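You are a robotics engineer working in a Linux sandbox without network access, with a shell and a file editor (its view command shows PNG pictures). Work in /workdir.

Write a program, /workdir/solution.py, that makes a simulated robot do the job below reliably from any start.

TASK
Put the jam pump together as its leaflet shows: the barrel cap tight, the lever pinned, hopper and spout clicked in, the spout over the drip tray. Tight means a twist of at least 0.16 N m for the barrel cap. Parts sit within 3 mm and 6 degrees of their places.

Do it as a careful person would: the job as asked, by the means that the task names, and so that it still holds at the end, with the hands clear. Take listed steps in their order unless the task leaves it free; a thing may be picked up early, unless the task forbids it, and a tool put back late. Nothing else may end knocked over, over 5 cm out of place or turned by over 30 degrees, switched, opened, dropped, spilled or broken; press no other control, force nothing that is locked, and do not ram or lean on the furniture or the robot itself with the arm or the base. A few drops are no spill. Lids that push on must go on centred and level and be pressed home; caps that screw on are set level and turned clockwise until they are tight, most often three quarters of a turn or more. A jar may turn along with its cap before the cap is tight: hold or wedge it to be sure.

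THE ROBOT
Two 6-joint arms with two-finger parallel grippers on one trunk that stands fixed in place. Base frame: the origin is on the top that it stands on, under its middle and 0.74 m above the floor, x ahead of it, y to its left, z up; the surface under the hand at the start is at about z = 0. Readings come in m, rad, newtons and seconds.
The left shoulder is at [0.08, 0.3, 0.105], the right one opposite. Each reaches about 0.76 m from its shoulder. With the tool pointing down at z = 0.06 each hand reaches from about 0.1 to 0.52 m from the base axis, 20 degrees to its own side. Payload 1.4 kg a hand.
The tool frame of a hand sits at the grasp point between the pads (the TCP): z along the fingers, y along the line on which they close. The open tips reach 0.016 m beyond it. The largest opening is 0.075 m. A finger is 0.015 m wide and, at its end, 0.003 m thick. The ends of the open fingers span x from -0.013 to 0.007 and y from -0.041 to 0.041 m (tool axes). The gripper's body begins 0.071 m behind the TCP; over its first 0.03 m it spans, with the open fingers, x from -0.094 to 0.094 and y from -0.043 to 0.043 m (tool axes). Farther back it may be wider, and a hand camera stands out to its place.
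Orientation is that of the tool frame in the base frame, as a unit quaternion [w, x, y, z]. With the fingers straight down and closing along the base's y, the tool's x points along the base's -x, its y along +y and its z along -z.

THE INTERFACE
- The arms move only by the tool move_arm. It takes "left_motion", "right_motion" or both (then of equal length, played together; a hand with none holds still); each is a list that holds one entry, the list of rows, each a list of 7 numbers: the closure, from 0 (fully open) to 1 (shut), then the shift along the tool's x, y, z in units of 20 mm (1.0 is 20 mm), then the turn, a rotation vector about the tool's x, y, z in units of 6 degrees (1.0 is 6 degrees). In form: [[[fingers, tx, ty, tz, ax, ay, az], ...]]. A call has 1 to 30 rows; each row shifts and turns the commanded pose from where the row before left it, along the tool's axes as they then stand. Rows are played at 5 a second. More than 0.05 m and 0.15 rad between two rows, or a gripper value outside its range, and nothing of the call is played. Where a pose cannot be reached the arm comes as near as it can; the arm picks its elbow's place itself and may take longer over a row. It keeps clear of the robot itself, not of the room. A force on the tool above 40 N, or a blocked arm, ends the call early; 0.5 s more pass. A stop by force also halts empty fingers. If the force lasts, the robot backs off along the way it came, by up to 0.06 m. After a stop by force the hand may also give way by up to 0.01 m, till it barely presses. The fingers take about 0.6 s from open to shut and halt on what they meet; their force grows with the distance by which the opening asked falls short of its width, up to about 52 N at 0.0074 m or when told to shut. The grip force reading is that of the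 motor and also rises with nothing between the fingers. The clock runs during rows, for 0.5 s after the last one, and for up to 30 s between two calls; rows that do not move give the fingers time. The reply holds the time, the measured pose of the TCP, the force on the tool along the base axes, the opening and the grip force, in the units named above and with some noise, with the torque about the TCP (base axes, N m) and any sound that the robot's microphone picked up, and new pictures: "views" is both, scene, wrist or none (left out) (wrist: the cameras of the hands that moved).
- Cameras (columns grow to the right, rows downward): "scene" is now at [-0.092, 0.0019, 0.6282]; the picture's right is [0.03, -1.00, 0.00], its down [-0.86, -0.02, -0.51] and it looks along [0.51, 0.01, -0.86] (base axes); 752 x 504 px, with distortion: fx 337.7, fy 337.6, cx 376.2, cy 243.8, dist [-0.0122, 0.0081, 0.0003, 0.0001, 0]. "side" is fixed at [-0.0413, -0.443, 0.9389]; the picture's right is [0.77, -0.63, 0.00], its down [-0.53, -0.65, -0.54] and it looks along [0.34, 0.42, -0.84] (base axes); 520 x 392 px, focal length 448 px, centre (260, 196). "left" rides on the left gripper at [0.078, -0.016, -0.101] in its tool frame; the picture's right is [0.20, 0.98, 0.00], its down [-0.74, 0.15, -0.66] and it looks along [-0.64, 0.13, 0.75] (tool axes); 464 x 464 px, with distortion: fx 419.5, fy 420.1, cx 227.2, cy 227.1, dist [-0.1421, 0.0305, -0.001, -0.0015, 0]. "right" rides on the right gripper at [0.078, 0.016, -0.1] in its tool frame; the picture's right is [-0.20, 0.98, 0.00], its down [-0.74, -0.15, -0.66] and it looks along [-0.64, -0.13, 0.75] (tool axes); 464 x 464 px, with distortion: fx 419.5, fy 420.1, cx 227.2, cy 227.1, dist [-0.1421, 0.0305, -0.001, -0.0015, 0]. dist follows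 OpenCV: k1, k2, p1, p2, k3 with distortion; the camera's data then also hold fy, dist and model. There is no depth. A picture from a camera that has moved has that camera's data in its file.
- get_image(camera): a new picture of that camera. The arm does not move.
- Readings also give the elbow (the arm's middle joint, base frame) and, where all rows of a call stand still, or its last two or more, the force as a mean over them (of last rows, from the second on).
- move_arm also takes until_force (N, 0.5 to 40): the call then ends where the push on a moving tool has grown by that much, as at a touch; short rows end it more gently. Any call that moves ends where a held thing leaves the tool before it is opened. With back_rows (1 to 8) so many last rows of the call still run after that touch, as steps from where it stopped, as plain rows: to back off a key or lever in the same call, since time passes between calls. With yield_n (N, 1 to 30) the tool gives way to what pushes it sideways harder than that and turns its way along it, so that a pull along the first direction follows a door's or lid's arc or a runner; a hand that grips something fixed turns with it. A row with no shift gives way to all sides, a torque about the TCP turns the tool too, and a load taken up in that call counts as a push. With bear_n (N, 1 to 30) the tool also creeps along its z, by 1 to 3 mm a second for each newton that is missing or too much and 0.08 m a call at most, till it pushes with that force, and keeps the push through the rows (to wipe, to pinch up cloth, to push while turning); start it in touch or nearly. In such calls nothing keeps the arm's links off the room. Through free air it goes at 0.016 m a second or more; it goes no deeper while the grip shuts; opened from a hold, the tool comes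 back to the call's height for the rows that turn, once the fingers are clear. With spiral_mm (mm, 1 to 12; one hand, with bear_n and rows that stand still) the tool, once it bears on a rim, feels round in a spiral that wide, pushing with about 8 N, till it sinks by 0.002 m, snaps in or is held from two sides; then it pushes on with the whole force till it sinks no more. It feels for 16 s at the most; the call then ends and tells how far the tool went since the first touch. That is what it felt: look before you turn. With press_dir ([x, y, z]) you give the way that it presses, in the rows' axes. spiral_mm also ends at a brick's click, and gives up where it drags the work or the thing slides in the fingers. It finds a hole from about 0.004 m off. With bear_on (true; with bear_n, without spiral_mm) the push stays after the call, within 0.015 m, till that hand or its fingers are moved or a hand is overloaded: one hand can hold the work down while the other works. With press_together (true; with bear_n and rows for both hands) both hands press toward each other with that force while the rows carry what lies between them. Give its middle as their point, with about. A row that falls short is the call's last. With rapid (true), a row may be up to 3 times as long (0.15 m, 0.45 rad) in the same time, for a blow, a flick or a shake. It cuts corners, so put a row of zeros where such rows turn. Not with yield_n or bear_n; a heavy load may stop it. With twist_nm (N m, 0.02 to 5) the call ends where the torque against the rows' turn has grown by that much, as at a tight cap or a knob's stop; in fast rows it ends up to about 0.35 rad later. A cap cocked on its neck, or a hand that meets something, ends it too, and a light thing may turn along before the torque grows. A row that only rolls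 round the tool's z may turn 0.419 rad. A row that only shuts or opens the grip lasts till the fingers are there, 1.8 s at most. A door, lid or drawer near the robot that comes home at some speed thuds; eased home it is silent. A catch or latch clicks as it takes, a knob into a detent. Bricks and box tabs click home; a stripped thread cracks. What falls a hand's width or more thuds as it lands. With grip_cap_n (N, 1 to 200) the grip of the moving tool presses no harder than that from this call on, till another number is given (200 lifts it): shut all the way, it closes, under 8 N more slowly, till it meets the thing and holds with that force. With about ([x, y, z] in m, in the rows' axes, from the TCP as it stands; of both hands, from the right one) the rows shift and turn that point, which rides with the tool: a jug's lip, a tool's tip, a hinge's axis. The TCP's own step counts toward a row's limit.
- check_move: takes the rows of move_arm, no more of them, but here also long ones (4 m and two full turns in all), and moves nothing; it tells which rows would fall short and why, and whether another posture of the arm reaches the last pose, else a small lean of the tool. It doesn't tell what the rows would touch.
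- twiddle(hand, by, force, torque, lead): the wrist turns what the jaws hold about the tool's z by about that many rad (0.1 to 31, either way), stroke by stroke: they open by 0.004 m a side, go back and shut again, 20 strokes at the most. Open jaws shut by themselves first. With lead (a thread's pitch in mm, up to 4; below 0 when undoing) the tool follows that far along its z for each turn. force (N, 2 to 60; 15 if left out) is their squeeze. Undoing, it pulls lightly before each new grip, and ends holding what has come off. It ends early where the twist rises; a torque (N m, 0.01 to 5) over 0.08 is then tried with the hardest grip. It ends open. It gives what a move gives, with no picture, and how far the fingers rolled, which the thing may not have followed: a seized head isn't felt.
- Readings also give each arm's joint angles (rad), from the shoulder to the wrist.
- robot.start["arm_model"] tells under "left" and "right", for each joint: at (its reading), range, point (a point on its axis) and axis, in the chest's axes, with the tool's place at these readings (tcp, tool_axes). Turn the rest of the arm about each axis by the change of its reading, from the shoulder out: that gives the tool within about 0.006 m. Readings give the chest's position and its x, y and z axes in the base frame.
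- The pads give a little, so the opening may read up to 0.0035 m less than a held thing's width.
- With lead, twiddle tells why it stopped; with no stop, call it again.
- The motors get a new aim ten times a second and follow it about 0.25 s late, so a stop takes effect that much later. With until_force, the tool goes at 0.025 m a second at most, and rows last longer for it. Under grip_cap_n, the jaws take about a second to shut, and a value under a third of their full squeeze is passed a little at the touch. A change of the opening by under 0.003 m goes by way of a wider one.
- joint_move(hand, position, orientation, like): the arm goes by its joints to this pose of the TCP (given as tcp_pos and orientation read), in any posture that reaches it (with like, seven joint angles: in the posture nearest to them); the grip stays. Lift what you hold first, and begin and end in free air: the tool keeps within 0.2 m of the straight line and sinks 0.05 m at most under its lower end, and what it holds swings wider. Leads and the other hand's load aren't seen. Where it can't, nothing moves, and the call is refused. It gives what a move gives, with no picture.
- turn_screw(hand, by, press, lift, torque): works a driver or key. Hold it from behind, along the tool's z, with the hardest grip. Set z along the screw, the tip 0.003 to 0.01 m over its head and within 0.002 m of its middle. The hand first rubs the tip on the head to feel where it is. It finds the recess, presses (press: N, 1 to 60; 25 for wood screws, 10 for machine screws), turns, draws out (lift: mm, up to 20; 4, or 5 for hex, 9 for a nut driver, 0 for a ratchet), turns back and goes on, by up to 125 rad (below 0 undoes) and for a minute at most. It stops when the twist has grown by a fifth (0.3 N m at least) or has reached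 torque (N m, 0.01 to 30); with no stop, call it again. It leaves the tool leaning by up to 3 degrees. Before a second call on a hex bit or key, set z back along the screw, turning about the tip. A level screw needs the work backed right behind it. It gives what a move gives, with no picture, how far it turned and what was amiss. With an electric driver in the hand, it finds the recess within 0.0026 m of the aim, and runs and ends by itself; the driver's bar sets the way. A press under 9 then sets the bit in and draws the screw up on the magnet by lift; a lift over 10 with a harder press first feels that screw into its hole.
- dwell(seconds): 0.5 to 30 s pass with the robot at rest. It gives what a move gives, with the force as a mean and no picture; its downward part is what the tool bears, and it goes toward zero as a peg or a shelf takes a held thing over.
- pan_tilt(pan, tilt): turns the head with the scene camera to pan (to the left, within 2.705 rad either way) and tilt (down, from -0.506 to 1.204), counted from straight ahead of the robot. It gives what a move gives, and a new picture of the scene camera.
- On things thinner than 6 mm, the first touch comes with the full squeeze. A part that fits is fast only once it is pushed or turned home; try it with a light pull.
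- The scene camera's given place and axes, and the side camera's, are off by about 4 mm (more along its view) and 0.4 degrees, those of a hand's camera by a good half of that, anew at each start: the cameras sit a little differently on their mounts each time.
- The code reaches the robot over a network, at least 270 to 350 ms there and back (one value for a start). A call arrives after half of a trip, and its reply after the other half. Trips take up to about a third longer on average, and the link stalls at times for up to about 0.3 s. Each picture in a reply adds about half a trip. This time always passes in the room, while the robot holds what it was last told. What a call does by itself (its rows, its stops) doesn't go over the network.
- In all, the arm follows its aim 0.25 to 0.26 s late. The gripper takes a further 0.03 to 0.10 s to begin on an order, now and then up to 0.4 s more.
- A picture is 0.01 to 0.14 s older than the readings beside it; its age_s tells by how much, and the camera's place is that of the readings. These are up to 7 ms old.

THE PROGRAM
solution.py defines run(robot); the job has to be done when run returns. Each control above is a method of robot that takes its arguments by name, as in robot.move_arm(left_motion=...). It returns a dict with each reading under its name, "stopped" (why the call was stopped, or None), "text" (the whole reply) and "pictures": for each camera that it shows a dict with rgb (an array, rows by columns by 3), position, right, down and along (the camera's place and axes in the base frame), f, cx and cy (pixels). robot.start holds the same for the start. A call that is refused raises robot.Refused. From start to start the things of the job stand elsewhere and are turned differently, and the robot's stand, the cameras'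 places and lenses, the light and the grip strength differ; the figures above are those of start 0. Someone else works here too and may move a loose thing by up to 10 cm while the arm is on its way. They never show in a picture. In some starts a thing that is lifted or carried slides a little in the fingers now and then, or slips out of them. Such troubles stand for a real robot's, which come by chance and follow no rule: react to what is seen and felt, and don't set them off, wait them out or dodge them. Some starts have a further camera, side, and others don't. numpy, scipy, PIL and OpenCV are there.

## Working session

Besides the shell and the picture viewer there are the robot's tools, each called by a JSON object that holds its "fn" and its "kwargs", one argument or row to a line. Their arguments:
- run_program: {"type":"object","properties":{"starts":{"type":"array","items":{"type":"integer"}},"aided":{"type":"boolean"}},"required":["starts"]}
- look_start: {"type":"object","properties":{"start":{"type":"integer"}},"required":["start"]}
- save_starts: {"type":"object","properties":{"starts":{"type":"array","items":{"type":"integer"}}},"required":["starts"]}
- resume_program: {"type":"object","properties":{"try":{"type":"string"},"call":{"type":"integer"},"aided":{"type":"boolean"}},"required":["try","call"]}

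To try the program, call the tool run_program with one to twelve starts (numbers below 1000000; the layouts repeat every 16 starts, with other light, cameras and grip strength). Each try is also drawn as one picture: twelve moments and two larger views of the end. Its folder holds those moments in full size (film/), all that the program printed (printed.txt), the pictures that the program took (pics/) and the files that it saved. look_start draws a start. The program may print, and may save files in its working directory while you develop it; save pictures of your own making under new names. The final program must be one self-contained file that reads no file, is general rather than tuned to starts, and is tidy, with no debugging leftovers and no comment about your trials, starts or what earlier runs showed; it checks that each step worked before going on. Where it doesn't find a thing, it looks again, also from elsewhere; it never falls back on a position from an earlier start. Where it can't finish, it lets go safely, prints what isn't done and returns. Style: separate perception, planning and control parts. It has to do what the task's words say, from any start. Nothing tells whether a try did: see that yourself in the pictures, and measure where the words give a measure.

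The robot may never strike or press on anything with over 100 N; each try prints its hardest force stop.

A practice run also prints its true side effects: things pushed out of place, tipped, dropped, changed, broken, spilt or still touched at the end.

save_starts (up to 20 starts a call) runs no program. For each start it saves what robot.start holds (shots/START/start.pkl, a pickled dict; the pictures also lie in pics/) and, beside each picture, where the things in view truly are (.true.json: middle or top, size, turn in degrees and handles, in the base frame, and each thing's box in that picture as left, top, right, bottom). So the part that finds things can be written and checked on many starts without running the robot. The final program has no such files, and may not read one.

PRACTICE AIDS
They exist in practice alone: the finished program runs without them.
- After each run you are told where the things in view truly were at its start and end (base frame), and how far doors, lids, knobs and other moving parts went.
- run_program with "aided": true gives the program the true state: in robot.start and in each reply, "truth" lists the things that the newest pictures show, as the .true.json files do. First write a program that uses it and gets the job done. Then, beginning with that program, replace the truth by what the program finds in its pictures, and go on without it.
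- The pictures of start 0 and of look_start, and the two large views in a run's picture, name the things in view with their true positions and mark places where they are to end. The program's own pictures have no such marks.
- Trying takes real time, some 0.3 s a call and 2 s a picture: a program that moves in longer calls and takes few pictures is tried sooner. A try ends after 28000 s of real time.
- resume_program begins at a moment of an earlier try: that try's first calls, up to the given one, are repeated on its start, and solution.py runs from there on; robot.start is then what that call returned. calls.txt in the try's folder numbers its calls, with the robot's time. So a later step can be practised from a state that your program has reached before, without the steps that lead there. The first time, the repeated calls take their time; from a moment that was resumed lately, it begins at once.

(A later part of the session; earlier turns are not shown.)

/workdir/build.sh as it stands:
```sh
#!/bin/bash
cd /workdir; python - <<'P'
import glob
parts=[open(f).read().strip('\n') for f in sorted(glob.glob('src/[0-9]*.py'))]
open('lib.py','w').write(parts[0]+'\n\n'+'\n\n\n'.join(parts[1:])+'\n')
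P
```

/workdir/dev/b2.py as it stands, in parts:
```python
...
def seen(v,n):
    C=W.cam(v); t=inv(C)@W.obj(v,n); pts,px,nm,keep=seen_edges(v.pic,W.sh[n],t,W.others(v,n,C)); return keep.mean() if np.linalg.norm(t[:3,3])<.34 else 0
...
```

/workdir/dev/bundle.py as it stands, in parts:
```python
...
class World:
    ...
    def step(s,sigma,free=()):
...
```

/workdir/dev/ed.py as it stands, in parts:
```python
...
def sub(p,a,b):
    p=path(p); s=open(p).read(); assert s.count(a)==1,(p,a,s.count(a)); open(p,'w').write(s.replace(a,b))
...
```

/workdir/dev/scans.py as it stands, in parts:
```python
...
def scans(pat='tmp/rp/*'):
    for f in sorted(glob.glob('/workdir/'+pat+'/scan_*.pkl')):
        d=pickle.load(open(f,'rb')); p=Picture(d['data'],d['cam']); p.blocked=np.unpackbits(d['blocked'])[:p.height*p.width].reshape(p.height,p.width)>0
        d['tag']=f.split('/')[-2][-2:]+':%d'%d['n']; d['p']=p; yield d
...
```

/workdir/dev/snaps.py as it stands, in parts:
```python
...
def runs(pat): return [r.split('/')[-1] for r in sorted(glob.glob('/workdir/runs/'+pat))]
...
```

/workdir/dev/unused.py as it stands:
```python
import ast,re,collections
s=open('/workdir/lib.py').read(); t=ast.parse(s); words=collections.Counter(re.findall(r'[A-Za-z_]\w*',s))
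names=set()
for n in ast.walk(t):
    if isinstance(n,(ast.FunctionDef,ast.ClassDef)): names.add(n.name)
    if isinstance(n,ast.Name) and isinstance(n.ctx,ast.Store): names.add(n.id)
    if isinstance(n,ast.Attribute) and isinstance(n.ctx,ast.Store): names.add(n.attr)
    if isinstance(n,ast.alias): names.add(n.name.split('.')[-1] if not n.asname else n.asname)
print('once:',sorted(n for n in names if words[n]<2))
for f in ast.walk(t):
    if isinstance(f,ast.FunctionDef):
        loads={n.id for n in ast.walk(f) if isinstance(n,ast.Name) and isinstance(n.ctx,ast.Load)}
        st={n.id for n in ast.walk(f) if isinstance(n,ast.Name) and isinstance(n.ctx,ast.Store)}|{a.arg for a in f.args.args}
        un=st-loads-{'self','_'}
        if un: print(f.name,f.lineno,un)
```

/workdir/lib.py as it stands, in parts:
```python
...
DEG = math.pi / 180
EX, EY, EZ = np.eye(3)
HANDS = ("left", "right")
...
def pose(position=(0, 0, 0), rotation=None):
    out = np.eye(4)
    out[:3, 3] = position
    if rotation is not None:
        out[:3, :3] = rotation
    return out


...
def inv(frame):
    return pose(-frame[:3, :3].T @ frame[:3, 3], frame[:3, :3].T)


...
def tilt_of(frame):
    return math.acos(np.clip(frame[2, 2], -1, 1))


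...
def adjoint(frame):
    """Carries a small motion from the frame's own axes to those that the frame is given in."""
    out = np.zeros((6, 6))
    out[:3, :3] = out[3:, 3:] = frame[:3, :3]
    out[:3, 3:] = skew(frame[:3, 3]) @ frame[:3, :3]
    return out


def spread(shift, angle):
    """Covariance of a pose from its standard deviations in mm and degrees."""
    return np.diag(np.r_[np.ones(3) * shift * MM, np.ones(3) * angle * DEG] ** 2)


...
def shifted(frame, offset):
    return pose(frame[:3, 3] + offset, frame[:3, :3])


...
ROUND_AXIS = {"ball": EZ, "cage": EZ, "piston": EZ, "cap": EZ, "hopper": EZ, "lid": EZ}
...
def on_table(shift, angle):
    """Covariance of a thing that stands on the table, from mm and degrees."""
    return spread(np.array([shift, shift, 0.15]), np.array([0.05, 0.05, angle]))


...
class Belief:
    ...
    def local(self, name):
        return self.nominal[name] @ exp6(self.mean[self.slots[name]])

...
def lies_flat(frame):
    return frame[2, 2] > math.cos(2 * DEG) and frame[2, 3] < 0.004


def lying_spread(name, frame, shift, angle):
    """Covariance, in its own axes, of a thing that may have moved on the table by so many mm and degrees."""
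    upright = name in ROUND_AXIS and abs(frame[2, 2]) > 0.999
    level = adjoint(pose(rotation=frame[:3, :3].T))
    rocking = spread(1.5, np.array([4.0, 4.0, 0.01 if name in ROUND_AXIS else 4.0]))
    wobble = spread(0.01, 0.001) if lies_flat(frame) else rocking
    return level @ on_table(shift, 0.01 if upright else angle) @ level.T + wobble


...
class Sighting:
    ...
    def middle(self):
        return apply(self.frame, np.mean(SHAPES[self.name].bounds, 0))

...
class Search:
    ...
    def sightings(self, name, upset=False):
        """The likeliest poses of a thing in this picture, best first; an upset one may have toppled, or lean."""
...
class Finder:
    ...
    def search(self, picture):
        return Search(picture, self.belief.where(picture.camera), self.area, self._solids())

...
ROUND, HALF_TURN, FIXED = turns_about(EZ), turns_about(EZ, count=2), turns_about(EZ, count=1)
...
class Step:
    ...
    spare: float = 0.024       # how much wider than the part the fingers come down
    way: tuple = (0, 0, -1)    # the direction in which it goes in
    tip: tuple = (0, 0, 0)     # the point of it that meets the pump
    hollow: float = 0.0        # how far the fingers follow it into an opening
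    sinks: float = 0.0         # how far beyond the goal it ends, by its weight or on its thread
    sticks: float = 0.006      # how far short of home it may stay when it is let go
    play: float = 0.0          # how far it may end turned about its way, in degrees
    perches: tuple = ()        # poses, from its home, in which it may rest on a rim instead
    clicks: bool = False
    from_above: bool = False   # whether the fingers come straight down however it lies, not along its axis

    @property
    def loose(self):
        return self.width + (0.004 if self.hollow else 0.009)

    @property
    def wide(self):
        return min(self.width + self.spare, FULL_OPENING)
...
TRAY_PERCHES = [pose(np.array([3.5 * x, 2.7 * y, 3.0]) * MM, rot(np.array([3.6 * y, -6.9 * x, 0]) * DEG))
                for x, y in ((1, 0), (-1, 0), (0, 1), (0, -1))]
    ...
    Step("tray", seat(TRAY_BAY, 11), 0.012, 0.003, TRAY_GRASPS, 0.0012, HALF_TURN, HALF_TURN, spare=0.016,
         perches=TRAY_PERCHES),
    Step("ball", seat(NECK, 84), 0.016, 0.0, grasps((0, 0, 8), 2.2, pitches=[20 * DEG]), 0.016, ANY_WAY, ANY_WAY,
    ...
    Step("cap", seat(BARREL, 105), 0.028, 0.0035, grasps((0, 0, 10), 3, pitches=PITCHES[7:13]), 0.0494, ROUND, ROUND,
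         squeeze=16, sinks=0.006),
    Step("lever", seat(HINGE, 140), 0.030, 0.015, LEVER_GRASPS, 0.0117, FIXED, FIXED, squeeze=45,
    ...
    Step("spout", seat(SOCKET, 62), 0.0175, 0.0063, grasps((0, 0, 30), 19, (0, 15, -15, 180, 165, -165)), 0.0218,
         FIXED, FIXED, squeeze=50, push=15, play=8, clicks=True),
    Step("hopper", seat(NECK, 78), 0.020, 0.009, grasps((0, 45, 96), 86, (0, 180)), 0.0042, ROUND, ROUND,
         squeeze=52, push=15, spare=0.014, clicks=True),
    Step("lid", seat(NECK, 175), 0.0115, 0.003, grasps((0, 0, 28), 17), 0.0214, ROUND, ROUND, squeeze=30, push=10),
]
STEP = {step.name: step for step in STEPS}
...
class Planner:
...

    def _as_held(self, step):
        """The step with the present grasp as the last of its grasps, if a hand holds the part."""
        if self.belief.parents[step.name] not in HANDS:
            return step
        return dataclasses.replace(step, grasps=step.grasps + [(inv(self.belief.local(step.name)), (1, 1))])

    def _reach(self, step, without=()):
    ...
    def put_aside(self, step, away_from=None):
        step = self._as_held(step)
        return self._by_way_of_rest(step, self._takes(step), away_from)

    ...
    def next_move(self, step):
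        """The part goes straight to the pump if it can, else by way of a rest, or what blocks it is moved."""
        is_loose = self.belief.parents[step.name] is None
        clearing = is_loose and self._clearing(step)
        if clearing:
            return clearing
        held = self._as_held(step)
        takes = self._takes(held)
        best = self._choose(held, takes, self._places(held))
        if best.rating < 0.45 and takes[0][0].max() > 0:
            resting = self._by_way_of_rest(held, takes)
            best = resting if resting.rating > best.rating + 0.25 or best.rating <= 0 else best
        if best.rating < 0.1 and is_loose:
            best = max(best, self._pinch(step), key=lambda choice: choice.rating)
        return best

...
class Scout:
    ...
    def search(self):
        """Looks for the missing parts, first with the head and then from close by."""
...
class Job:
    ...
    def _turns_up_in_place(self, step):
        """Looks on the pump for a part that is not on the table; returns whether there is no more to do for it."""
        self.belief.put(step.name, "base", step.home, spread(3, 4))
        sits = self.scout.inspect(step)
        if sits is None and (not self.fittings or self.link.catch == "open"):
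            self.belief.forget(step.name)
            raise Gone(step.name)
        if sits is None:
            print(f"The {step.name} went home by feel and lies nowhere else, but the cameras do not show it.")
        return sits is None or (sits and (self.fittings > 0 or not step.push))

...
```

```bash
cd /workdir && cat src/34_tracking.py && sed -n 95,176p src/22_parts.py
```

```text
# ======================================================================================
# Perception, part 3: following known things in new pictures
# ======================================================================================

LEAST_SUPPORT, CHANCE_SUPPORT, FEW_EDGES = 0.56, 0.42, 45
DROPS = np.arange(0, 22, 3) * MM         # how far a part may slide down in the fingers
FAINT = {"spout": 0.12, "hopper": 0.05}  # so much less is asked of a part that mirrors the table, or is clear


def finger_shape():
    """The sharp edges of the open fingers, as the hand's own camera sees them."""
    s = Shape(1.5)
    for sign in (-1, 1):
        inner = sign * FULL_OPENING / 2 / MM
        tip, knee = (6.35, inner + 2.07 * sign, 16), (8.06, inner + 6.24 * sign, -13.95)
        s.line(tip, knee, trim=2)
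        s.line(knee, (9, inner + 20.95 * sign, -51.55), trim=4)
        s.line(tip, (6.35, inner, 16), trim=0.3)
        s.line((6.35, inner, 16), (-7.56, inner, 16), trim=1.5)
        s.line((-7.56, inner, 16), (-42, inner + 0.6 * sign, -30.7), trim=3)
    return s


def gripper_mask(picture, mount, opening, margin=4):
    """The pixels of a wrist picture that the fingers and their rail cover."""
    pieces = [np.array([(x, y, z) for x, z in ((12, -61), (12, -75), (-3, -61)) for y in np.linspace(-70, 70, 15)])]
    for sign in (-1, 1):
        slices = [np.array([(x, sign * (opening / 2 / MM + y), z)
                            for x, y in ((back, 0), (front, 0), (front, thick), (back, 0.3 * thick))])
                  for z, back, front, thick in FINGER_SLICES]
        pieces += [np.r_[a, b] for a, b in zip(slices, slices[1:])]
    mask = np.zeros(picture.rgb.shape[:2], np.uint8)
    for piece in pieces:
        corners = np.rint(picture.project(apply(inv(mount), piece * MM))).astype(np.int32)
        cv2.fillConvexPoly(mask, cv2.convexHull(corners), 1)
    return cv2.dilate(mask, cv2.getStructuringElement(cv2.MORPH_ELLIPSE, (2 * margin + 1, 2 * margin + 1))) > 0


def bounding_ball(name, placed):
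    low, high = SHAPES[name].bounds
    return apply(placed, (low + high) / 2), np.linalg.norm(high - low) / 2


def arms_mask(picture, belief):
    """The pixels that the arms and their loads cover, but for the hand that the camera rides on."""
    grid = np.moveaxis(np.mgrid[1.5:picture.height:4, 1.5:picture.width:4][::-1], 0, -1)
    rays, back = picture.rays(grid), inv(belief.where(picture.camera))
    rays, covered = rays / np.linalg.norm(rays, axis=1, keepdims=True), np.zeros(len(rays), bool)
    for hand in HANDS:
        centres = arm_spheres(hand, belief.arm(hand).frames(belief.joints[hand]), belief.openings[hand])
        balls, load = list(zip(centres, SPHERE_RADII + 10 * MM)), belief.held(hand)
        balls += [bounding_ball(load, belief.where(load))] if load else []
        centres, radii = zip(*(balls[FOREARM_END:len(centres)] if belief.parents[picture.camera] == hand else balls))
        centres = apply(back, centres)
        covered |= (rays @ centres.T > np.sqrt(np.maximum((centres ** 2).sum(1) - np.square(radii), 0))).any(1)
    return cv2.resize(covered.reshape(grid.shape[:2]).astype(np.float32), (picture.width, picture.height)) > 0.3


def slide_spread(sits, slide, angle):
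    """Covariance of a held part that may have slid and pivoted between the pads, from mm and degrees."""
    in_tool = adjoint(inv(sits))
    return in_tool @ spread(np.array([slide, 0.1 * slide + 0.1, slide]), np.array([0.4, 1, 0.3]) * angle) @ in_tool.T


class Tracker:
    """Fits shapes to pictures where the belief expects them, and hands good fits back to it."""

    def __init__(self, belief):
        self.belief = belief

    def occluders(self, camera, name, placed):
        """The things that may stand between the camera and the named one."""
        back, out = inv(self.belief.where(camera)), []
        middle, radius = bounding_ball(name, placed)
        for other in self.belief.things():
            other_placed = back @ self.belief.where(other)
            other_middle, other_radius = bounding_ball(other, other_placed)
            share = np.clip(other_middle @ middle / (middle @ middle), 0, 1)
            if other != name and np.linalg.norm(other_middle - share * middle) < other_radius + share * radius:
                out.append((SHAPES[other], other_placed, -MM if self.belief.parents[name] == other else MM))
        holder = self.belief.parents[name]
        if holder in HANDS and holder != self.belief.parents[camera]:
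            out.append((gripper_shape(self.belief.openings[holder]), back @ self.belief.where(holder), MM))
        return out

    def _floor(self, name, placed):
        """What a fit may be off by, however many edges agree: mostly in depth, most of all for the tray in a hand."""
        share = 0.003 if name == "base" else 0.04 if name == "tray" and self.belief.parents[name] in HANDS else 0.008
        sight = share * np.r_[inv(placed)[:3, 3], 0, 0, 0]
        return spread(0.2, 0.12) + np.outer(sight, sight)

    def fit(self, picture, name, wider=0.0):
        expected, covariance = self.belief.expect(picture.camera, name)
        return locate(picture, SHAPES[name], expected, covariance + self._floor(name, expected) + wider,
                      self.occluders(picture.camera, name, expected))

    def _accept(self, picture, name, fit, least_points, least_support):
        if fit is None or fit.count < (10 if name == "ball" else least_points) or fit.surprise > 5.5 \
                or fit.support < least_support - FAINT.get(name, 0):
            return None
        self.belief.update(picture.camera, name, fit, self._floor(name, fit.placed))
        return fit

    def follow(self, picture, name, least_points=25, least_support=LEAST_SUPPORT):
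        """Returns the fit if the picture shows the thing about where it is believed to be."""
        return self._accept(picture, name, self.fit(picture, name), least_points, least_support)

    def misses(self, picture, name):
        """Whether the picture should show the thing where it is believed to be, and clearly does not."""
        fit = self.fit(picture, name)
        return bool(fit) and fit.count >= 20 and (fit.support < 0.53 - FAINT.get(name, 0) or fit.surprise > 5.5)

    def _fits_near(self, picture, name, places, covariance):
        """A fit near each of the places in the camera's axes, and its support, which is less for few edges."""
        others = self.occluders(picture.camera, name, places[0])
        fits = [refine(picture, SHAPES[name], placed, placed, covariance + self._floor(name, placed), others)
                for placed in places]
        supports = [np.average((fit.support + FAINT.get(name, 0), CHANCE_SUPPORT), weights=(fit.count, 12))
                    for fit in fits]
        return fits, np.array(supports)

    def fits_on_pump(self, picture, name, places, covariance):
        """Fits a part near each of the places; gives the poses in the base's frame, and their support."""
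        base = self.belief.relative(picture.camera, "base")[0]
        fits, supports = self._fits_near(picture, name, base @ places, covariance)
        return inv(base) @ np.array([fit.placed for fit in fits]), supports

    def _follow_drop(self, picture, name):
        """Moves a held part down between the pads if the picture clearly shows it there."""
        belief = self.belief
        down = belief.local(name)[:3, :3].T @ (-belief.where(belief.parents[name])[2, :3] * (1, 0, 1))
        along = np.pad(np.outer(down, down), (0, 3)) * (2 * MM) ** 2
        expected, covariance = belief.expect(picture.camera, name)
        places = [expected @ pose(drop * down) for drop in DROPS]
        _, supports = self._fits_near(picture, name, places, covariance + along)
        if supports.max() > max(supports[0] + 0.07, LEAST_SUPPORT):
            belief.nudge(name, DROPS[supports.argmax()] * down, along)

    def follow_held(self, picture, name):
        """Follows a held part; it is taken to have slid only where the picture speaks against its staying put."""
        self.belief.loosen(name, slide_spread(self.belief.local(name), 0.2, 0.4))
        self._follow_drop(picture, name)
        fit = self.fit(picture, name)
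        if fit and fit.count >= 30 and (fit.support < 0.68 or fit.surprise > 3):
            slide = slide_spread(self.belief.local(name), 3, 7)
            slid = self.fit(picture, name, slide)
            support = np.interp(slid.count / max(0.8 * fit.count, FEW_EDGES), (0, 1), (CHANCE_SUPPORT, slid.support))
            if support > max(fit.support + (0.07 if fit.surprise < 4 else -0.02), 0.58):
                self.belief.loosen(name, slide)
                fit = slid
        if fit and name != "ball" and fit.count < FEW_EDGES and fit.surprise > 2:
            return None
        return self._accept(picture, name, fit, 25, LEAST_SUPPORT)

    def follow_all(self, picture, but=()):
        """Follows the other things that are well in view and not yet well known."""
        for name in self.belief.things():
            expected, covariance = self.belief.expect(picture.camera, name)
            middle, _ = bounding_ball(name, expected)
            if name not in but and 0.05 < middle[2] < 0.45 and picture.shows(picture.project(middle)) \
                    and np.trace(covariance[:3, :3]) > (0.8 * MM) ** 2:
                self.follow(picture, name, least_points=40, least_support=0.62)

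    def follow_fingers(self, picture, hand):
        """Finds how the camera sits on its mount from a picture of the fully open fingers."""
        picture.blocked = np.zeros_like(picture.blocked)
        expected, covariance = self.belief.expect(picture.camera, hand)
        floor = spread(0.3, 0.3)
        fit = locate(picture, finger_shape(), expected, covariance + floor)
        if fit and fit.support > LEAST_SUPPORT and fit.surprise < 4.5:
            self.belief.update(picture.camera, hand, fit, floor)


    corners = [(10.9 * math.cos(k * math.pi / 3), 9.5 + 10.9 * math.sin(k * math.pi / 3)) for k in range(6)]
    for k, (x, z) in enumerate(corners):
        s.line((x, -22, z), (x, 0, z), trim=1.5)
        for y in (-21.8, 0):
            s.line((x, y, z), (corners[k - 1][0], y, corners[k - 1][1]), trim=1)
    s.rod((0, 0, 9.5), (0, 29.5, 9.5), 3.9)
    s.limb((0, 29.5, 9.5), (0, 33.1, 9.5), 3.9, 2.3)
    s.circle((0, 33.1, 9.5), 2.3, EY)
    s.colour = "red"
    s.cylinder((0, -22, 9.5), (0, 0, 9.5), 9.8)
    return s


def spout_shape():
    """Its origin is under the stem; the tube points along -x."""
    s = Shape(1.5, "grey")
    s.drum(0, 0, 11.1, 13.5, 38.8, rims=[(9.65, 39.6), (11.1, 13.5)])
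    s.drum(0, 0, 7.05, 0, 13.5, rims=[(7.05, 1.5)])
    root, bend, tip = (-11, 0, 30.5), (-35, 0, 31.2), (-59.7, 0, 35)
    s.rod(root, bend, 3.7)
    s.limb(bend, tip, 3.55, 2.75)
    s.cylinder(bend, tip, 2.75)
    s.circle(tip, 2.75, unit(np.subtract(tip, bend)))
    return s


def hopper_shape():
    s = Shape(2.0, "blue")
    s.drum(0, 0, 26.8, 0, 19.5, rims=[(26.8, 0), (26.8, 19.5), (23.1, 19.5)])
    s.opaque, s.colour = 1, None
    s.limb((0, 0, 19.5), (0, 0, 64), 27.6, 46.1)
    s.drum(0, 0, 46.1, 64, 104, rims=[(47.1, 104), (42.9, 104)])
    s.cylinder((0, 0, 19.5), (0, 0, 42), 35)
    s.cylinder((0, 0, 42), (0, 0, 64), 44)
    return s


def lid_shape():
    s = Shape(2.0, "blue")
    s.drum(0, 0, 47.6, 7.5, 10.4, rims=[(47.6, 7.7), (47.6, 10.4)])
    s.cylinder((0, 0, 0), (0, 0, 7.5), 41)
    s.spacing = 1.2
    s.drum(0, 0, 6.8, 14, 23.7)
    s.drum(0, 0, 10.7, 23.7, 32.5, rims=[(10.7, 23.7), (10.5, 33)])
    return s


def add_board(s, right, left):
    """A board that leans back on its easel, with its lower edge along y."""
    s.solid(False, pose(np.array([75, (right + left) / 2, 132.5]) * MM, rot(EY * math.atan2(146, 263))),
            np.array([3, (left - right) / 2, 151]) * MM)
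    s.box(146, 193, right, left, 0, 255)
    s.box(75, 146, right, left, 0, 130)


def leaflet_shape():
    """Its origin is under the middle of the board's lower edge."""
    s = Shape(6.0)
    corners = [(0, -210, 2), (0, 210, 2), (146, 210, 265), (146, -210, 265)]
    for k in range(4):
        s.line(corners[k - 1], corners[k], trim=3)
    add_board(s, -210, 210)
    return s


SHAPES = {"base": base_shape(), "tray": tray_shape(), "ball": ball_shape(), "cage": cage_shape(),
          "piston": piston_shape(), "cap": cap_shape(), "lever": lever_shape(), "pin": pin_shape(),
          "spout": spout_shape(), "hopper": hopper_shape(), "lid": lid_shape(), "leaflet": leaflet_shape()}


def lying(name, about_x=0.0, about_y=0.0):
    """The pose of a part that has been tipped by such angles, in degrees, and lies on the table round the origin."""
    frame = turn(EY, about_y * DEG) @ turn(EX, about_x * DEG)
    points = apply(frame, np.concatenate([corners for _, corners in SHAPES[name].patches]))
    return shifted(frame, -np.r_[(points.min(0) + points.max(0))[:2] / 2, points[:, 2].min()])


TOPPLED = {"cage": [(0, 116)], "piston": [(0, 97)], "cap": [(0, 180), (0, 90)], "lever": [(90, 0)],
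           "pin": [(90, 0)], "spout": [(90, -7.7), (-90, -7.7), (75, -7), (-75, -7)],
           "hopper": [(0, 71), (0, 180)]}
TOPPLED = {name: [lying(name, *angles) for angles in TOPPLED.get(name, ())] for name in SHAPES}
ROUND_AXIS = {"ball": EZ, "cage": EZ, "piston": EZ, "cap": EZ, "hopper": EZ, "lid": EZ}
```

```bash
cd /workdir && awk '$1>=492 && $1<=575' runs/024_start139/log.txt | grep -v -E "route|scan|focus|misses|base OK|settle" | cut -c1-210 | head -90
```

```text
 492   LOSE spout {'name': 'filling spout', 'centre': [0.192, -0.087, 0.008], 'size': [0.022, 0.073, 0.041], 'yaw': -170.0, 'tilt': 90, 'foot_top_z': [-0.008, 0.023]}
 496    sight spout 1.27 no  far err 7 tilt 76/90 yaw -88
 497    sight spout 1.27 no  far err 8 tilt 78/90 yaw -89
 502      fit l tray OK  sup 0.83 n 344 sur 0.8 d [-0.   0.1  0.1] [-0.3 -0.3  0. ] vs truth [-0.   1.1 -1.1]
 502    sight spout 1.08 YES close err 8 tilt 86/90 yaw -89
 502      fit l spout OK  sup 0.65 n 205 sur 0.3 d [-0.  -0.1 -0.5] [ 1.1 -0.3  0.7] vs truth [-2.3  0.4 -8.6]
 502   MOVE spout 0.49 right ('11/0', array([-31.9,  21.6,  33.2])) False PINCH 4.6s
 508      fit r spout OK  sup 0.59 n 196 sur 1.0 d [-0.1  0.8  1.4] [ 0.7 -0.2 -3.6] vs truth [-1.5  1.5 -6.9]
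 508      fit r tray OK  sup 0.82 n 137 sur 2.1 d [ 0.1 -0.  -0.7] [ 0.3 -0.7 -0.2] vs truth [-0.   1.1 -1.4]
 510      fit r spout OK  sup 0.61 n 200 sur 1.3 d [0.3 1.3 0.4] [ 0.5 -0.1 -0. ] vs truth [-1.5  1.3 -6.2]
 510      fit r tray OK  sup 0.70 n 103 sur 1.1 d [-1.3  0.7  0.8] [ 0.1  0.1 -0. ] vs truth [-0.1  1.1 -1.3]
 514     shut w 5.3 F 33.0 True
 516      fit r spout OK  sup 0.67 n 156 sur 3.1 d [ 3.2 -1.   2.6] [-2.7 -6.3  5.1] vs truth [-2.8  1.2 -6.9]
 517   MOVE spout 0.49 left ('81/-78/-82', array([ 5.1, -1.4, 35.3])) False MEET [375.1 108.5 121. ] [  9.2  49.8 136.4] 0.7s
 521      fit r spout OK  sup 0.75 n 156 sur 0.7 d [-0.   0.  -0.1] [ 0.2 -0.3  0.9] vs truth [ 6.6  4.4 -4.9]
 525      fit l spout OK  sup 0.71 n 129 sur 1.0 d [ 1.4  2.1 -1.3] [ 0.4 -0.9  0.1] vs truth [ 3.6  3.5 -5. ]
 527      fit l spout OK  sup 0.69 n 171 sur 1.3 d [-0.5  0.8 -0.5] [ 0.4  0.2 -0.1] vs truth [ 3.7  3.  -5. ]
 527      fit l pin BAD sup 0.86 n 18 sur 0.9 d [-1.4 -0.3  0. ] [ 0.7 -0.2  0.2] vs truth [ 1.  -0.8  0.1]
 532     shut w 20.7 F 52.2 True
 535      fit l spout OK  sup 0.75 n 104 sur 1.2 d [-0.  -0.5 -0.1] [-0.2  0.1 -1.1] vs truth [ 3.8  2.6 -4.2]
 536   MOVE spout 0.37 left ('-56/67/-37', array([ 5. , -1. , 34.8])) (array([ 344.9, -165. ]), 144)  0.5s
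 542      fit l spout OK  sup 0.66 n 107 sur 0.9 d [ 0.1 -0.1  0.1] [ 0.   0.4 -0.1] vs truth [ 5.3  4.2 -0.7]
 542      fit l ball BAD None vs truth [0.8 0.7 0.2]
 542      fit l cage OK  sup 0.80 n 54 sur 2.2 d [ 1.2  1.  -1. ] [-0.5 -0.1  0. ] vs truth [-0.4  1.3 -1. ]
 542      fit l piston OK  sup 0.85 n 46 sur 1.4 d [ 0.2 -0.1 -1.6] [0.2 0.6 0. ] vs truth [-0.6  0.7 -0.4]
 542      fit l cap OK  sup 0.85 n 108 sur 0.5 d [-0.4 -0.3  0.4] [-0.3 -0.2 -0. ] vs truth [0.3 0.1 0.3]
 542      fit l leaflet BAD None vs truth [-3.7  1.5 -0.6]
 548      fit l spout OK  sup 0.71 n 105 sur 0.4 d [-0.2 -0.  -0.1] [ 0.1 -0.1 -0. ] vs truth [ 5.4  5.  -0.9]
 548      fit l ball BAD None vs truth [0.8 0.7 0.2]
 548      fit l piston BAD sup 0.70 n 12 sur 0.9 d [ 0.3 -0.  -0.1] [-0.   0.2  0. ] vs truth [-0.6  0.7 -0.5]
 548      fit l cap OK  sup 0.80 n 100 sur 1.3 d [ 0.3  0.  -0.3] [0.3 0.2 0. ] vs truth [0.4 0.2 0.1]
 548      fit l pin BAD sup 0.85 n 21 sur 0.8 d [ 0.3  0.1 -0.9] [0.5 0.  0.5] vs truth [ 1.  -0.8  0.1]
 548      fit l leaflet BAD sup 0.85 n 11 sur 0.7 d [ 1.2 -0.3 -0.4] [-0.   0.1  0.1] vs truth [-3.7  1.5 -0.6]
 554      fit l spout OK  sup 0.63 n 105 sur 0.4 d [ 0.1  0.  -0. ] [ 0.   0.  -0.1] vs truth [ 4.8  4.4 -0.1]
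 554      fit l ball BAD None vs truth [0.8 0.7 0.2]
 554      fit l piston BAD sup 0.66 n 8 sur 0.6 d [ 0.2 -0.  -0. ] [-0.   0.1  0. ] vs truth [-0.5  0.7 -0.6]
 554      fit l cap OK  sup 0.79 n 102 sur 0.6 d [-0.1  0.3  0.1] [0.1 0.1 0. ] vs truth [0.4 0.3 0.1]
 554      fit l pin BAD sup 0.87 n 20 sur 1.0 d [ 0.5  0.3 -0.8] [0.9 0.  0.3] vs truth [ 1.  -0.8  0.1]
 554      fit l leaflet BAD sup 0.80 n 11 sur 0.7 d [ 1.2 -0.4 -0.4] [-0.   0.   0.1] vs truth [-3.7  1.5 -0.6]
 559    push spout -54/44 in hand [20.8  0.3 28.3] [160.8 -19.4 -65.5] vs truth [4.8 3.6 0.1]
 560     bear F0.0 at [-8.3 14.2 76.4] off [1.6 0.  0.8] rot [-0.  -0.2  0.2] Fread [-0.   2.8 -1.4] w 20.7 Tz 0.13
 561     bear F0.0 at [-7.8 13.5 75.6] off [ 2.1 -0.7  2.2] rot [-0.2 -0.4  0.2] Fread [ 0.3  0.9 -0.2] w 20.7 Tz 0.08
 562     bear F0.0 at [-7.5 12.7 74.6] off [ 2.4 -1.5  2.1] rot [-0.6 -0.3  0.5] Fread [-0.4  3.6 -2.2] w 20.7 Tz 0.07
 563     bear F0.0 at [-8.4 13.  73.2] off [ 1.5 -1.2  1.6] rot [-0.4 -0.4  0.2] Fread [ 2.  -1.1  0.2] w 20.7 Tz 0.11
 564     bear F0.0 at [-8.3 12.9 72.8] off [ 1.6 -1.3  2.6] rot [-0.4 -0.3  0.2] Fread [ 0.5 -0.7  1.6] w 20.7 Tz 0.11
 565     bear F2.5 at [-8.8 12.4 72.9] off [ 1.1 -1.8  3.2] rot [-0.8 -0.   0.1] Fread [ 0.5 -1.1  5.4] w 20.7 Tz 0.15
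 569      fit l spout OK  sup 0.62 n 84 sur 0.4 d [-0. -0.  0.] [0.  0.  0.1] vs truth [ 5.1  4.3 -0.2]
 571      fit l spout OK  sup 0.67 n 105 sur 0.4 d [ 0.2 -0.   0. ] [ 0.  -0.2  0. ] vs truth [ 5.   3.8 -0.3]
 571      fit l ball BAD None vs truth [0.8 0.7 0.2]
 571      fit l cage OK  sup 0.79 n 52 sur 0.9 d [0.  0.2 0.1] [-0.3  0.1  0. ] vs truth [-0.4  1.3 -1. ]
 571      fit l piston BAD sup 0.48 n 9 sur 1.0 d [ 0.5 -0.  -0.1] [0. 0. 0.] vs truth [-0.5  0.7 -0.6]
 571      fit l cap OK  sup 0.81 n 105 sur 0.7 d [-0.3  0.6  0. ] [ 0.1  0.1 -0. ] vs truth [0.4 0.5 0.1]
 571      fit l pin BAD sup 0.88 n 17 sur 1.1 d [ 0.5  0.2 -1. ] [0.9 0.  0.5] vs truth [ 1.  -0.8  0.1]
 571      fit l leaflet BAD sup 0.81 n 12 sur 0.8 d [ 1.4 -0.4 -0.5] [-0.   0.1  0.1] vs truth [-3.7  1.5 -0.6]
```

```bash
cd /workdir && cat dev/pics.py; N=4 K=0.8 ./py dev/pics.py 024_start139 502:spout 508:spout 510:spout 516:spout 521:spout 527:spout 535:spout 548:spout
```

```text
"usage: pics.py run call[:name,name] ... -> tmp/a.png ; overlays the fitted shapes"
import sys; sys.path.insert(0,'/workdir')
from dev.rec import *
from tools import *
import lib
run=sys.argv[1]; R={n:r for n,k,a,r in read(run)}
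F=[]
try:
    f=open(f'/workdir/runs/{run}/fits.pkl','rb')
    while True: F.append(pickle.load(f))
except Exception: pass
ims=[]; K=float(os.environ.get('K',1))
for a in sys.argv[2:]:
    n,_,names=a.partition(':'); n=int(n); r=R[n]
    for cam,d in r['pictures'].items():
        p=lib.Picture(d); items=[(lib.SHAPES[f[2]],f[4],(),(0,255,0) if f[5] else (255,0,0)) for f in F if f[0]==n and f[2] in names.split(',') and f[4] is not None]
        ims.append(label(draw(p,items,k=K,flip=cam in lib.HANDS),n))
save('a',grid(ims,int(os.environ.get('N',3))))
```

View /workdir/tmp/a.png

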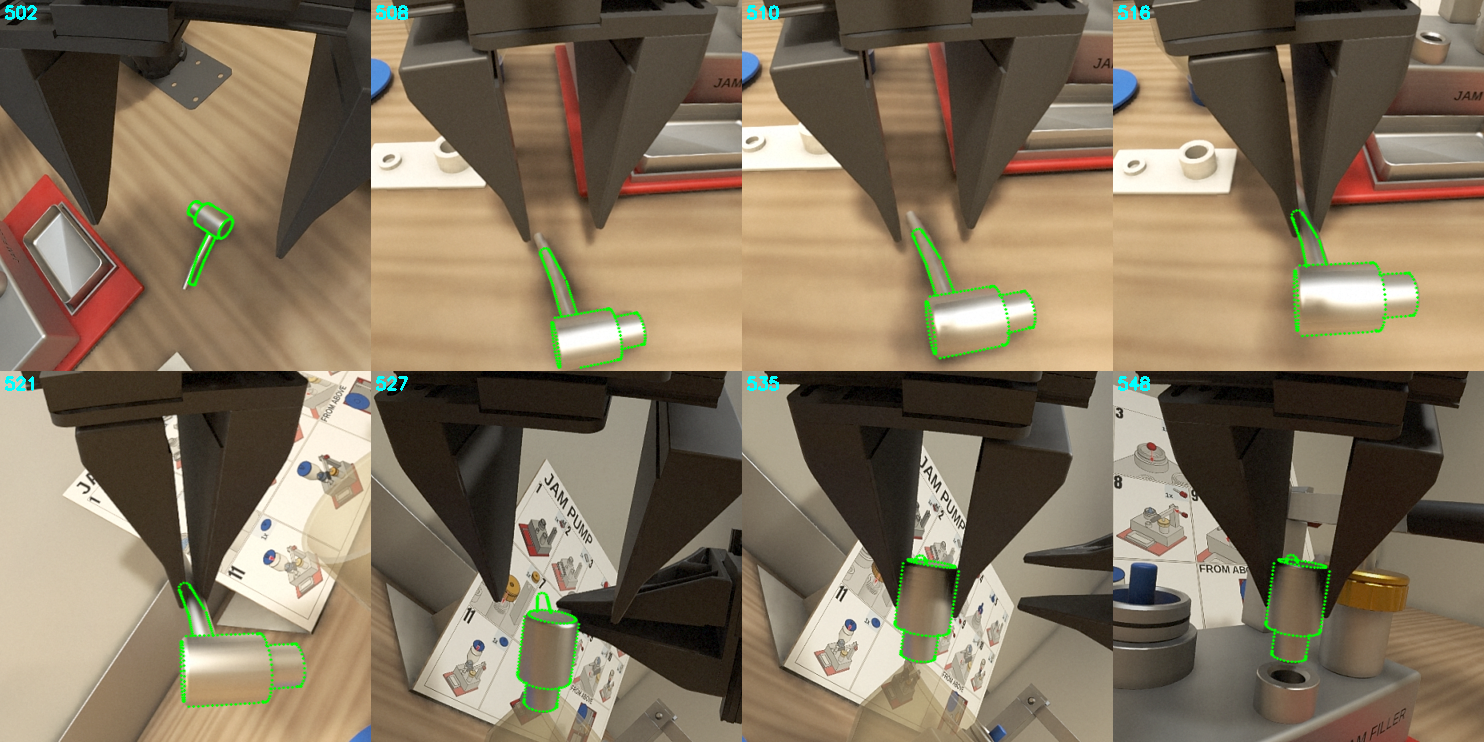

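```bash
cd /workdir && ls dev; cat dev/scans.py dev/snaps.py dev/t_lean.py | head -120; grep -h "sight spout" runs/02[2-4]*/log.txt | grep -E "/(90|8[0-9]|7[0-9])" | awk '{print $4,$5,$6,$8,$10}' | sort -k3,3 -k4,4n | column -c 200 | head -30
```

```text
b2.py
b3.py
ba0.py
base0.py
bundle.py
cfg.txt
cfg_022.txt
cfg_023.txt
crops.py
data.py
ed.py
exp_cap.py
exp_sag.py
fitbase.py
fitbase2.py
fitfinger.py
fitspout.py
hooks.py
kin0.py
kin2.py
kincal.py
lay.py
main1.py
main_data.py
mk_held.py
models.py
off.py
pics.py
rec.py
replay.py
scans.py
selfcol.py
show.py
snap.py
snaps.py
sum.py
t_calls.py
t_chain.py
t_depth.py
t_drift.py
t_ekf.py
t_find.py
t_find2.py
t_held.py
t_held3.py
t_held4.py
t_insp.py
t_insp2.py
t_insp3.py
t_insp4.py
t_judge.py
t_judge2.py
t_lean.py
t_lean2.py
t_lean3.py
t_normal.py
t_part.py
t_plan.py
t_score.py
t_score2.py
t_seat.py
t_seat2.py
t_slide.py
t_slips.py
t_top.py
t_truth.py
t_txt.py
t_upset.py
t_upset2.py
t_why.py
tr.py
unused.py
import sys,glob; sys.path.insert(0,'/workdir')
from dev.data import *
def scans(pat='tmp/rp/*'):
    for f in sorted(glob.glob('/workdir/'+pat+'/scan_*.pkl')):
        d=pickle.load(open(f,'rb')); p=Picture(d['data'],d['cam']); p.blocked=np.unpackbits(d['blocked'])[:p.height*p.width].reshape(p.height,p.width)>0
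        d['tag']=f.split('/')[-2][-2:]+':%d'%d['n']; d['p']=p; yield d
def solids(d,but=()):
    return [(STAND,pose())]+[(SHAPES[n],F) for n,F in d['things'].items() if n not in but]+[(SURROUNDINGS,d['things']['leaflet'])]
def search(d,but=()): return Search(d['p'],d['camera'],d['area'],solids(d,but))
def shown(d,but=()):
    S=search(d,but); im=d['p'].rgb.copy(); im[~S.open_table]=im[~S.open_table]//2+(60,0,60)
    return label(np.ascontiguousarray(im),d['tag'])
"snaps(run) -> (call, hand, stack, belief, picture, truth so far)"
from dev.scans import *
def snaps(run):
    R={n:r for n,k,a,r in read(run)}; f=open(f'/workdir/runs/{run}/snaps.pkl','rb'); T={}; seen=-1
    while True:
        try: n,h,stack,v=pickle.load(f)
        except EOFError: return
        for m in range(seen+1,n+1):
            for t in R.get(m,{}).get('truth') or []: T[NAME.get(t['name'],t['name'])]=t
        seen=n; b=Belief.__new__(Belief); vars(b).update(v)
        class L:
            def __call__(s,n=n,h=h,b=b):
                p=Picture(R[n]['pictures'][h],h+' camera'); p.blocked=gripper_mask(p,b.local(p.camera),b.openings[h]); return p
        yield n,h,stack,b,L(),dict(T)
def middle(name,F):
    lo,hi=SHAPES[name].bounds; return apply(F,(-.0255,0,.0205) if name=='spout' else (lo+hi)/2)
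def runs(pat): return [r.split('/')[-1] for r in sorted(glob.glob('/workdir/runs/'+pat))]
np.set_printoptions(linewidth=200,suppress=True,precision=1)
"sightings of the missing upset part in the scans of a run"
from dev.snaps import *
import time
for spec in sys.argv[1:]:
    run,name,a,b=spec.split(':')
    for d in scans('runs/'+run):
        if not int(a)<=d['n']<=int(b) or name not in d['missing']: continue
        S=search(d); t=time.time(); seen=S.sightings(name,True); T=d['truth'][name]
        print(run[-3:],d['n'],d['cam'][0],name,'true tilt',T.get('tilt'),'%.1fs'%(time.time()-t),' | '.join('%.2f err %.0f tilt %.0f z %.0f'%(s.merit,np.linalg.norm(middle(name,s.frame)-T['centre'])*1000,tilt_of(s.frame)/DEG,s.middle[2]*1000) for s in seen[:3]))bash: column: command not found
```

```bash
cd /workdir && cat > dev/t_dip.py <<'E'
"toppled spout sightings in close views: error with the present and a tighter rocking"
from dev.snaps import *
import lib
orig=lib.lying_spread
def tight(z):
    def f(name, frame, shift, angle):
        upright = name in ROUND_AXIS and abs(frame[2, 2]) > 0.999
        level = adjoint(pose(rotation=frame[:3, :3].T))
        rocking = spread(1.5, np.array([4.0, 4.0, 0.01 if name in ROUND_AXIS else z]))
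        wobble = spread(0.01, 0.001) if lies_flat(frame) else rocking
        return level @ on_table(shift, 0.01 if upright else angle) @ level.T + wobble
    return f
for run in runs('02[2-4]*'):
    k=0
    for d in scans('runs/'+run):
        T=d['truth'].get('spout')
        if 'spout' not in d['missing'] or not T or (T.get('tilt') or 0)<60 or T['centre'][2]>.015 or d['cam'][0]=='s': continue
        if np.linalg.norm(d['camera'][:3,3]-T['centre'])>.42 or k>1: continue
        S=search(d); out=[]
        for z in (4,1.2):
            lib.lying_spread=tight(z); seen=S.sightings('spout',True)
            out.append(' '.join('%.2f err %.0f dz %.0f tilt %.0f'%(s.merit,np.linalg.norm(middle('spout',s.frame)-T['centre'])*1000,(middle('spout',s.frame)-T['centre'])[2]*1000,tilt_of(s.frame)/DEG) for s in seen[:1]))
        k+=1; print(run,d['n'],T.get('tilt'),' || '.join(out),flush=True)
E
timeout 500 ./py -m dev.t_dip
```

```text
022_start106 539 90 0.29 err 5 dz -5 tilt 90 || 0.25 err 3 dz -3 tilt 92
022_start109 708 90 -0.36 err 265 dz 1 tilt 77 || -0.43 err 265 dz 1 tilt 76
022_start109 711 90 0.02 err 5 dz -1 tilt 92 || 0.08 err 5 dz -1 tilt 92
022_start97 520 75 0.11 err 1 dz 1 tilt 74 || 0.10 err 2 dz 2 tilt 75
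022_start98 392 90 0.07 err 3 dz 1 tilt 77 || 0.14 err 2 dz -2 tilt 84
023_start112 575 90 0.19 err 2 dz -1 tilt 90 || 0.26 err 2 dz -1 tilt 89
023_start114 635 90  || 
023_start114 637 90  || 
023_start115 667 66 -0.08 err 40 dz -0 tilt 72 || -0.06 err 40 dz -1 tilt 72
023_start115 698 66 0.29 err 7 dz 3 tilt 67 || 0.27 err 6 dz 3 tilt 66
023_start119 599 90 0.06 err 3 dz 3 tilt 76 || 0.05 err 3 dz 2 tilt 74
023_start119 602 90 0.23 err 2 dz 1 tilt 85 || 0.24 err 2 dz 1 tilt 85
023_start120 590 80 -0.05 err 3 dz 2 tilt 80 || -0.08 err 16 dz 14 tilt 0
023_start122 571 90 0.22 err 2 dz -0 tilt 83 || 0.20 err 2 dz -1 tilt 83
024_start136 125 90 0.28 err 3 dz -3 tilt 91 || 0.27 err 3 dz -3 tilt 92
024_start139 502 90 0.04 err 8 dz 2 tilt 74 || -0.04 err 8 dz 2 tilt 74
```

```bash
cd /workdir && cat dev/ed.py && cat > tmp/e.py <<'E'
from dev.ed import *
sub('42_','''    clicks: bool = False
''','''    rim: float = 0.0           # by how much a rim round its place keeps the open fingers higher than on the table
    fastens: bool = False      # whether it has to be pressed or turned home, which no picture shows
    clicks: bool = False
''')
sub('42_','''         perches=TRAY_PERCHES),''','''         perches=TRAY_PERCHES, rim=0.003),''')
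sub('42_','''squeeze=16, sinks=0.006),''','''squeeze=16, sinks=0.006, fastens=True),''')
sub('42_','''push=15, play=8, clicks=True),''','''push=15, play=8, fastens=True, clicks=True),''')
sub('42_','''spare=0.014, clicks=True),''','''spare=0.014, fastens=True, clicks=True),''')
sub('42_','''0.0214, ROUND, ROUND, squeeze=30, push=10),''','''0.0214, ROUND, ROUND,
         squeeze=30, push=10, fastens=True),''')
sub('60_','''(sits and (self.fittings > 0 or not step.push))''','''(sits and (self.fittings > 0 or not step.fastens))''')
sub('44_','''    def _as_held(self, step):
        """The step with the present grasp as the last of its grasps, if a hand holds the part."""
        if self.belief.parents[step.name] not in HANDS:
            return step
        return dataclasses.replace(step, grasps=step.grasps + [(inv(self.belief.local(step.name)), (1, 1))])
''','''    def _as_it_is(self, step):
        """The step with the grasps that serve where the part is; in a hand, the present grasp is the last of them."""
        parent = self.belief.parents[step.name]
        if parent in HANDS:
            return dataclasses.replace(step, grasps=step.grasps + [(inv(self.belief.local(step.name)), (1, 1))])
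        rise = step.rim * EZ * (parent == "base")
        return dataclasses.replace(step, grasps=[(shifted(tool, rise), worth) for tool, worth in step.grasps])
''')
sub('44_','step = self._as_held(step)','step = self._as_it_is(step)')
sub('44_','held = self._as_held(step)','held = self._as_it_is(step)')
sub('36_','0.01 if name in ROUND_AXIS else 4.0]))','0.01 if name in ROUND_AXIS else 1.5]))')
E
./py tmp/e.py && ./build.sh && grep -n "_as_held" -r src dev | head; awk 'length>120' src/*.py; ./py dev/unused.py; cat dev/main1.py; cat runs/024_start132/calls.txt | head -5; ls runs/024_start132 | head -30
```

```text
import glob
def path(p): return p if p.startswith(('/','dev')) else glob.glob('/workdir/src/'+p+'*')[0]
def sub(p,a,b):
    p=path(p); s=open(p).read(); assert s.count(a)==1,(p,a,s.count(a)); open(p,'w').write(s.replace(a,b))
def between(p,a,b,new):
    p=path(p); s=open(p).read(); i=s.index(a); j=s.index(b,i) if b else len(s); open(p,'w').write(s[:i]+new+s[j:])
once: []
class Halt(Exception): pass
def run(robot):
    cfg=DEV['cfg']=eval(open('/workdir/dev/cfg.txt').read()); ck=cfg.get('ck') and pickle.load(open('/workdir/runs/%s/ck_%s.pkl'%cfg['ck'],'rb'))
    rec=DEV['rec']=Rec(robot,ck[0] if ck else 0); DEV['r']=robot.start; J=Job(rec)
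    if ck: restore(J,ck); J.scout.wake=lambda:None; J.scout.survey=lambda:True
    persist=J._persist
    def p(action):
        if isinstance(action,functools.partial):
            name=J.to_do[0].name; checkpoint(J,name)
            if name=='tray':
                for n in J.belief.things(): log('   belief',n,terr(n,J.belief.where(n)))
                log('   clutter',[(tuple((F[:2,3]*1000).round()),tuple((sh.bounds[1]*(2000,2000,1000)).round())) for sh,F in J.planner.clutter].__repr__().replace('np.float64','').replace('.0',''))
            if cfg.get('stop')==name: raise Halt
            if cfg.get('before'): exec(open('/workdir/dev/'+cfg['before']).read(),globals()); before(J,name)
            log('STEP',name)
        persist(action)
    J._persist=p
    try: J.run(); log('END',[st.name for st in J.to_do],[truemis(st) for st in STEPS])
    except Halt: pass
    except Exception: log(traceback.format_exc()); print('CRASH')
1 0.9 s move_arm
2 5.1 s move_arm
3 6.2 s move_arm
4 10.3 s move_arm
5 13.4 s move_arm
calls.txt
ck_tray.pkl
film
film.png
fits.pkl
log.txt
pics
printed.txt
rec.pkl
scan_008.pkl
scan_009.pkl
scan_010.pkl
scan_041.pkl
scan_044.pkl
scan_048.pkl
scan_071.pkl
scan_072.pkl
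scan_073.pkl
scan_076.pkl
scan_080.pkl
scan_084.pkl
scan_088.pkl
scan_090.pkl
scan_094.pkl
scan_097.pkl
scan_101.pkl
scan_105.pkl
scan_108.pkl
scan_128.pkl
scan_129.pkl
```

```bash
cd /workdir && grep -v -E "route|scan|focus|misses|base OK|settle|fit " runs/024_start132/log.txt | sed -n '10,75p' | cut -c1-200
```

```text
   8    sight ball 1.93 YES far err 6 tilt 0/0
  10    sight spout 1.19 no  far err 5 tilt 0/0 yaw 1
  41    sight spout 1.07 YES close err 5 tilt 0/0 yaw 0
  44    sight lever 0.78 no  close err 930 tilt 0/0 yaw -180
  48    sight lever 1.39 YES close err 1 tilt 0/0 yaw -0
  48 CHECKPOINT tray cpu 33
  48    belief base err 2 tilt 0/0 yaw -0
  48    belief tray err 5 tilt 0/0 yaw 1
  48    belief ball err 2 tilt 0/0
  48    belief cage err 3 tilt 0/0
  48    belief piston err 2 tilt 0/0
  48    belief cap err 2 tilt 0/0
  48    belief lever err 1 tilt 0/0 yaw -0
  48    belief pin err 4 tilt 0/90 yaw 0
  48    belief spout err 5 tilt 0/0 yaw 0
  48    belief hopper err 2 tilt 0/0
  48    belief lid err 2 tilt 0/0
  48    belief leaflet err 3 tilt 0/0 yaw -0
  48    clutter [(((422), (697)), ((138), (85), (34))), (((446), (621)), ((73), (42), (17))), (((366), (544)), ((70), (66), (26))), (((366), (451)), ((65), (61), (24))), (((286), (215)), ((93), (47), 
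  48 STEP tray
  49   MOVE tray 0.96 left ('-91/0', array([25.6,  0. , 21. ])) False  0.3s
  59     shut w 2.4 F 24.3 True
  65    TEXT stopped in row 5 (left hand): the held thing left the tool; the commanded pose is now the measured one
  65 TROUBLE the tray slipped out of the left hand
  66   LOSE tray {'name': 'drip tray', 'centre': [0.298, 0.034, 0.02], 'size': [0.096, 0.052, 0.017], 'yaw': -90.0, 'tilt': 0, 'foot_top_z': [0.011, 0.028]}
  71    sight tray 0.91 no  far err 175 tilt 0/0 yaw 173
  76    sight tray 1.03 no  close err 183 tilt 0/0 yaw -0
  80    sight tray 0.86 no  close err 181 tilt 0/0 yaw 0
 111    seating tray 0.10 slant 0.71 [-1.1  1.7  0.7] vs truth [ 0.2 -0.3 -1.7]
 111   INSPECT tray True [-1.1  1.7  0.7] TRUE off [1.3 0.9 0.8] tilt 0 yaw 0
 111   MOVE tray 0.83 right ('90/35', array([25.6,  7.8, 22.1])) False  0.2s
 122     shut w 5.5 F 22.4 False
 123 TROUBLE the tray is not where it was
 123   LOSE tray {'name': 'drip tray', 'centre': [0.297, 0.034, 0.02], 'size': [0.096, 0.052, 0.017], 'yaw': -89.0, 'tilt': 0, 'foot_top_z': [0.011, 0.028]}
 128    sight tray 0.93 no  far err 174 tilt 0/0 yaw 173
 142    sight tray 0.80 no  close err 170 tilt 0/0 yaw -1
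 144    sight tray 0.87 no  close err 178 tilt 0/0 yaw -1
 163    seating tray -0.03 slant 0.65 [2.  2.1 6.3] vs truth [ 0.9 -0.3  1.5]
 165    seating tray 0.21 slant 0.71 [0.5 1.  0.8] vs truth [-0.3  0.1 -0. ]
 165   INSPECT tray True [0.5 1.  0.8] TRUE off [0.3 0.9 0.8] tilt 0 yaw 1
 165   MOVE tray 1.09 right ('91/35', array([25.6,  7.8, 22.1])) False  0.1s
 176     shut w 5.0 F 24.3 False
 177 TROUBLE the tray is not where it was
 177   LOSE tray {'name': 'drip tray', 'centre': [0.297, 0.034, 0.02], 'size': [0.096, 0.052, 0.017], 'yaw': -90.0, 'tilt': 0, 'foot_top_z': [0.011, 0.028]}
 182    sight tray 0.91 no  far err 179 tilt 0/0 yaw 173
 188    sight tray 0.87 no  close err 181 tilt 0/0 yaw 180
 220    seating tray 0.05 slant 0.71 [-0.5  1.3  1.4] vs truth [-0.5  0.3 -0.9]
 224    seating tray 0.23 slant 0.72 [-0.6  0.6  0.7] vs truth [-0.8 -0.4 -1.1]
 224   INSPECT tray True [-0.6  0.6  0.7] TRUE off [0.3 0.9 0.8] tilt 0 yaw 0
 224   MOVE tray 0.95 left ('-90/36', array([25.6, -7.8, 22.1])) False  0.1s
 233     shut w 5.3 F 23.4 False
 234 TROUBLE the tray is not where it was
 234   LOSE tray {'name': 'drip tray', 'centre': [0.297, 0.034, 0.02], 'size': [0.096, 0.052, 0.017], 'yaw': -90.0, 'tilt': 0, 'foot_top_z': [0.011, 0.028]}
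 238    sight tray 0.98 no  far err 181 tilt 0/0 yaw 1
 243    sight tray 0.88 no  close err 180 tilt 0/0 yaw -180
 247    sight tray 0.83 no  close err 180 tilt 0/0 yaw -180
 280    seating tray 0.11 slant 0.70 [-0.3  0.5  0.8] vs truth [-0.4 -0.4 -0.7]
 280   INSPECT tray True [-0.3  0.5  0.8] TRUE off [0.3 0.9 0.8] tilt 0 yaw 0
 280   MOVE tray 1.01 left ('-90/31', array([25.6, -6.6, 22.4])) False  0.1s
 289     shut w 4.9 F 24.2 False
 290 TROUBLE the tray is not where it was
 290   LOSE tray {'name': 'drip tray', 'centre': [0.297, 0.034, 0.02], 'size': [0.096, 0.052, 0.017], 'yaw': -90.0, 'tilt': 0, 'foot_top_z': [0.011, 0.028]}
 295    sight tray 0.89 no  far err 180 tilt 0/0 yaw 8
 300    sight tray 0.94 no  close err 183 tilt 0/0 yaw 180
 337    seating tray -0.00 slant 0.73 [2.1 3.3 6.8] vs truth [-2.6 -0.7  1.7]
 340    seating tray 0.06 slant 0.69 [-0.2  2.   2.6] vs truth [-1.7  0.1 -0.6]
```

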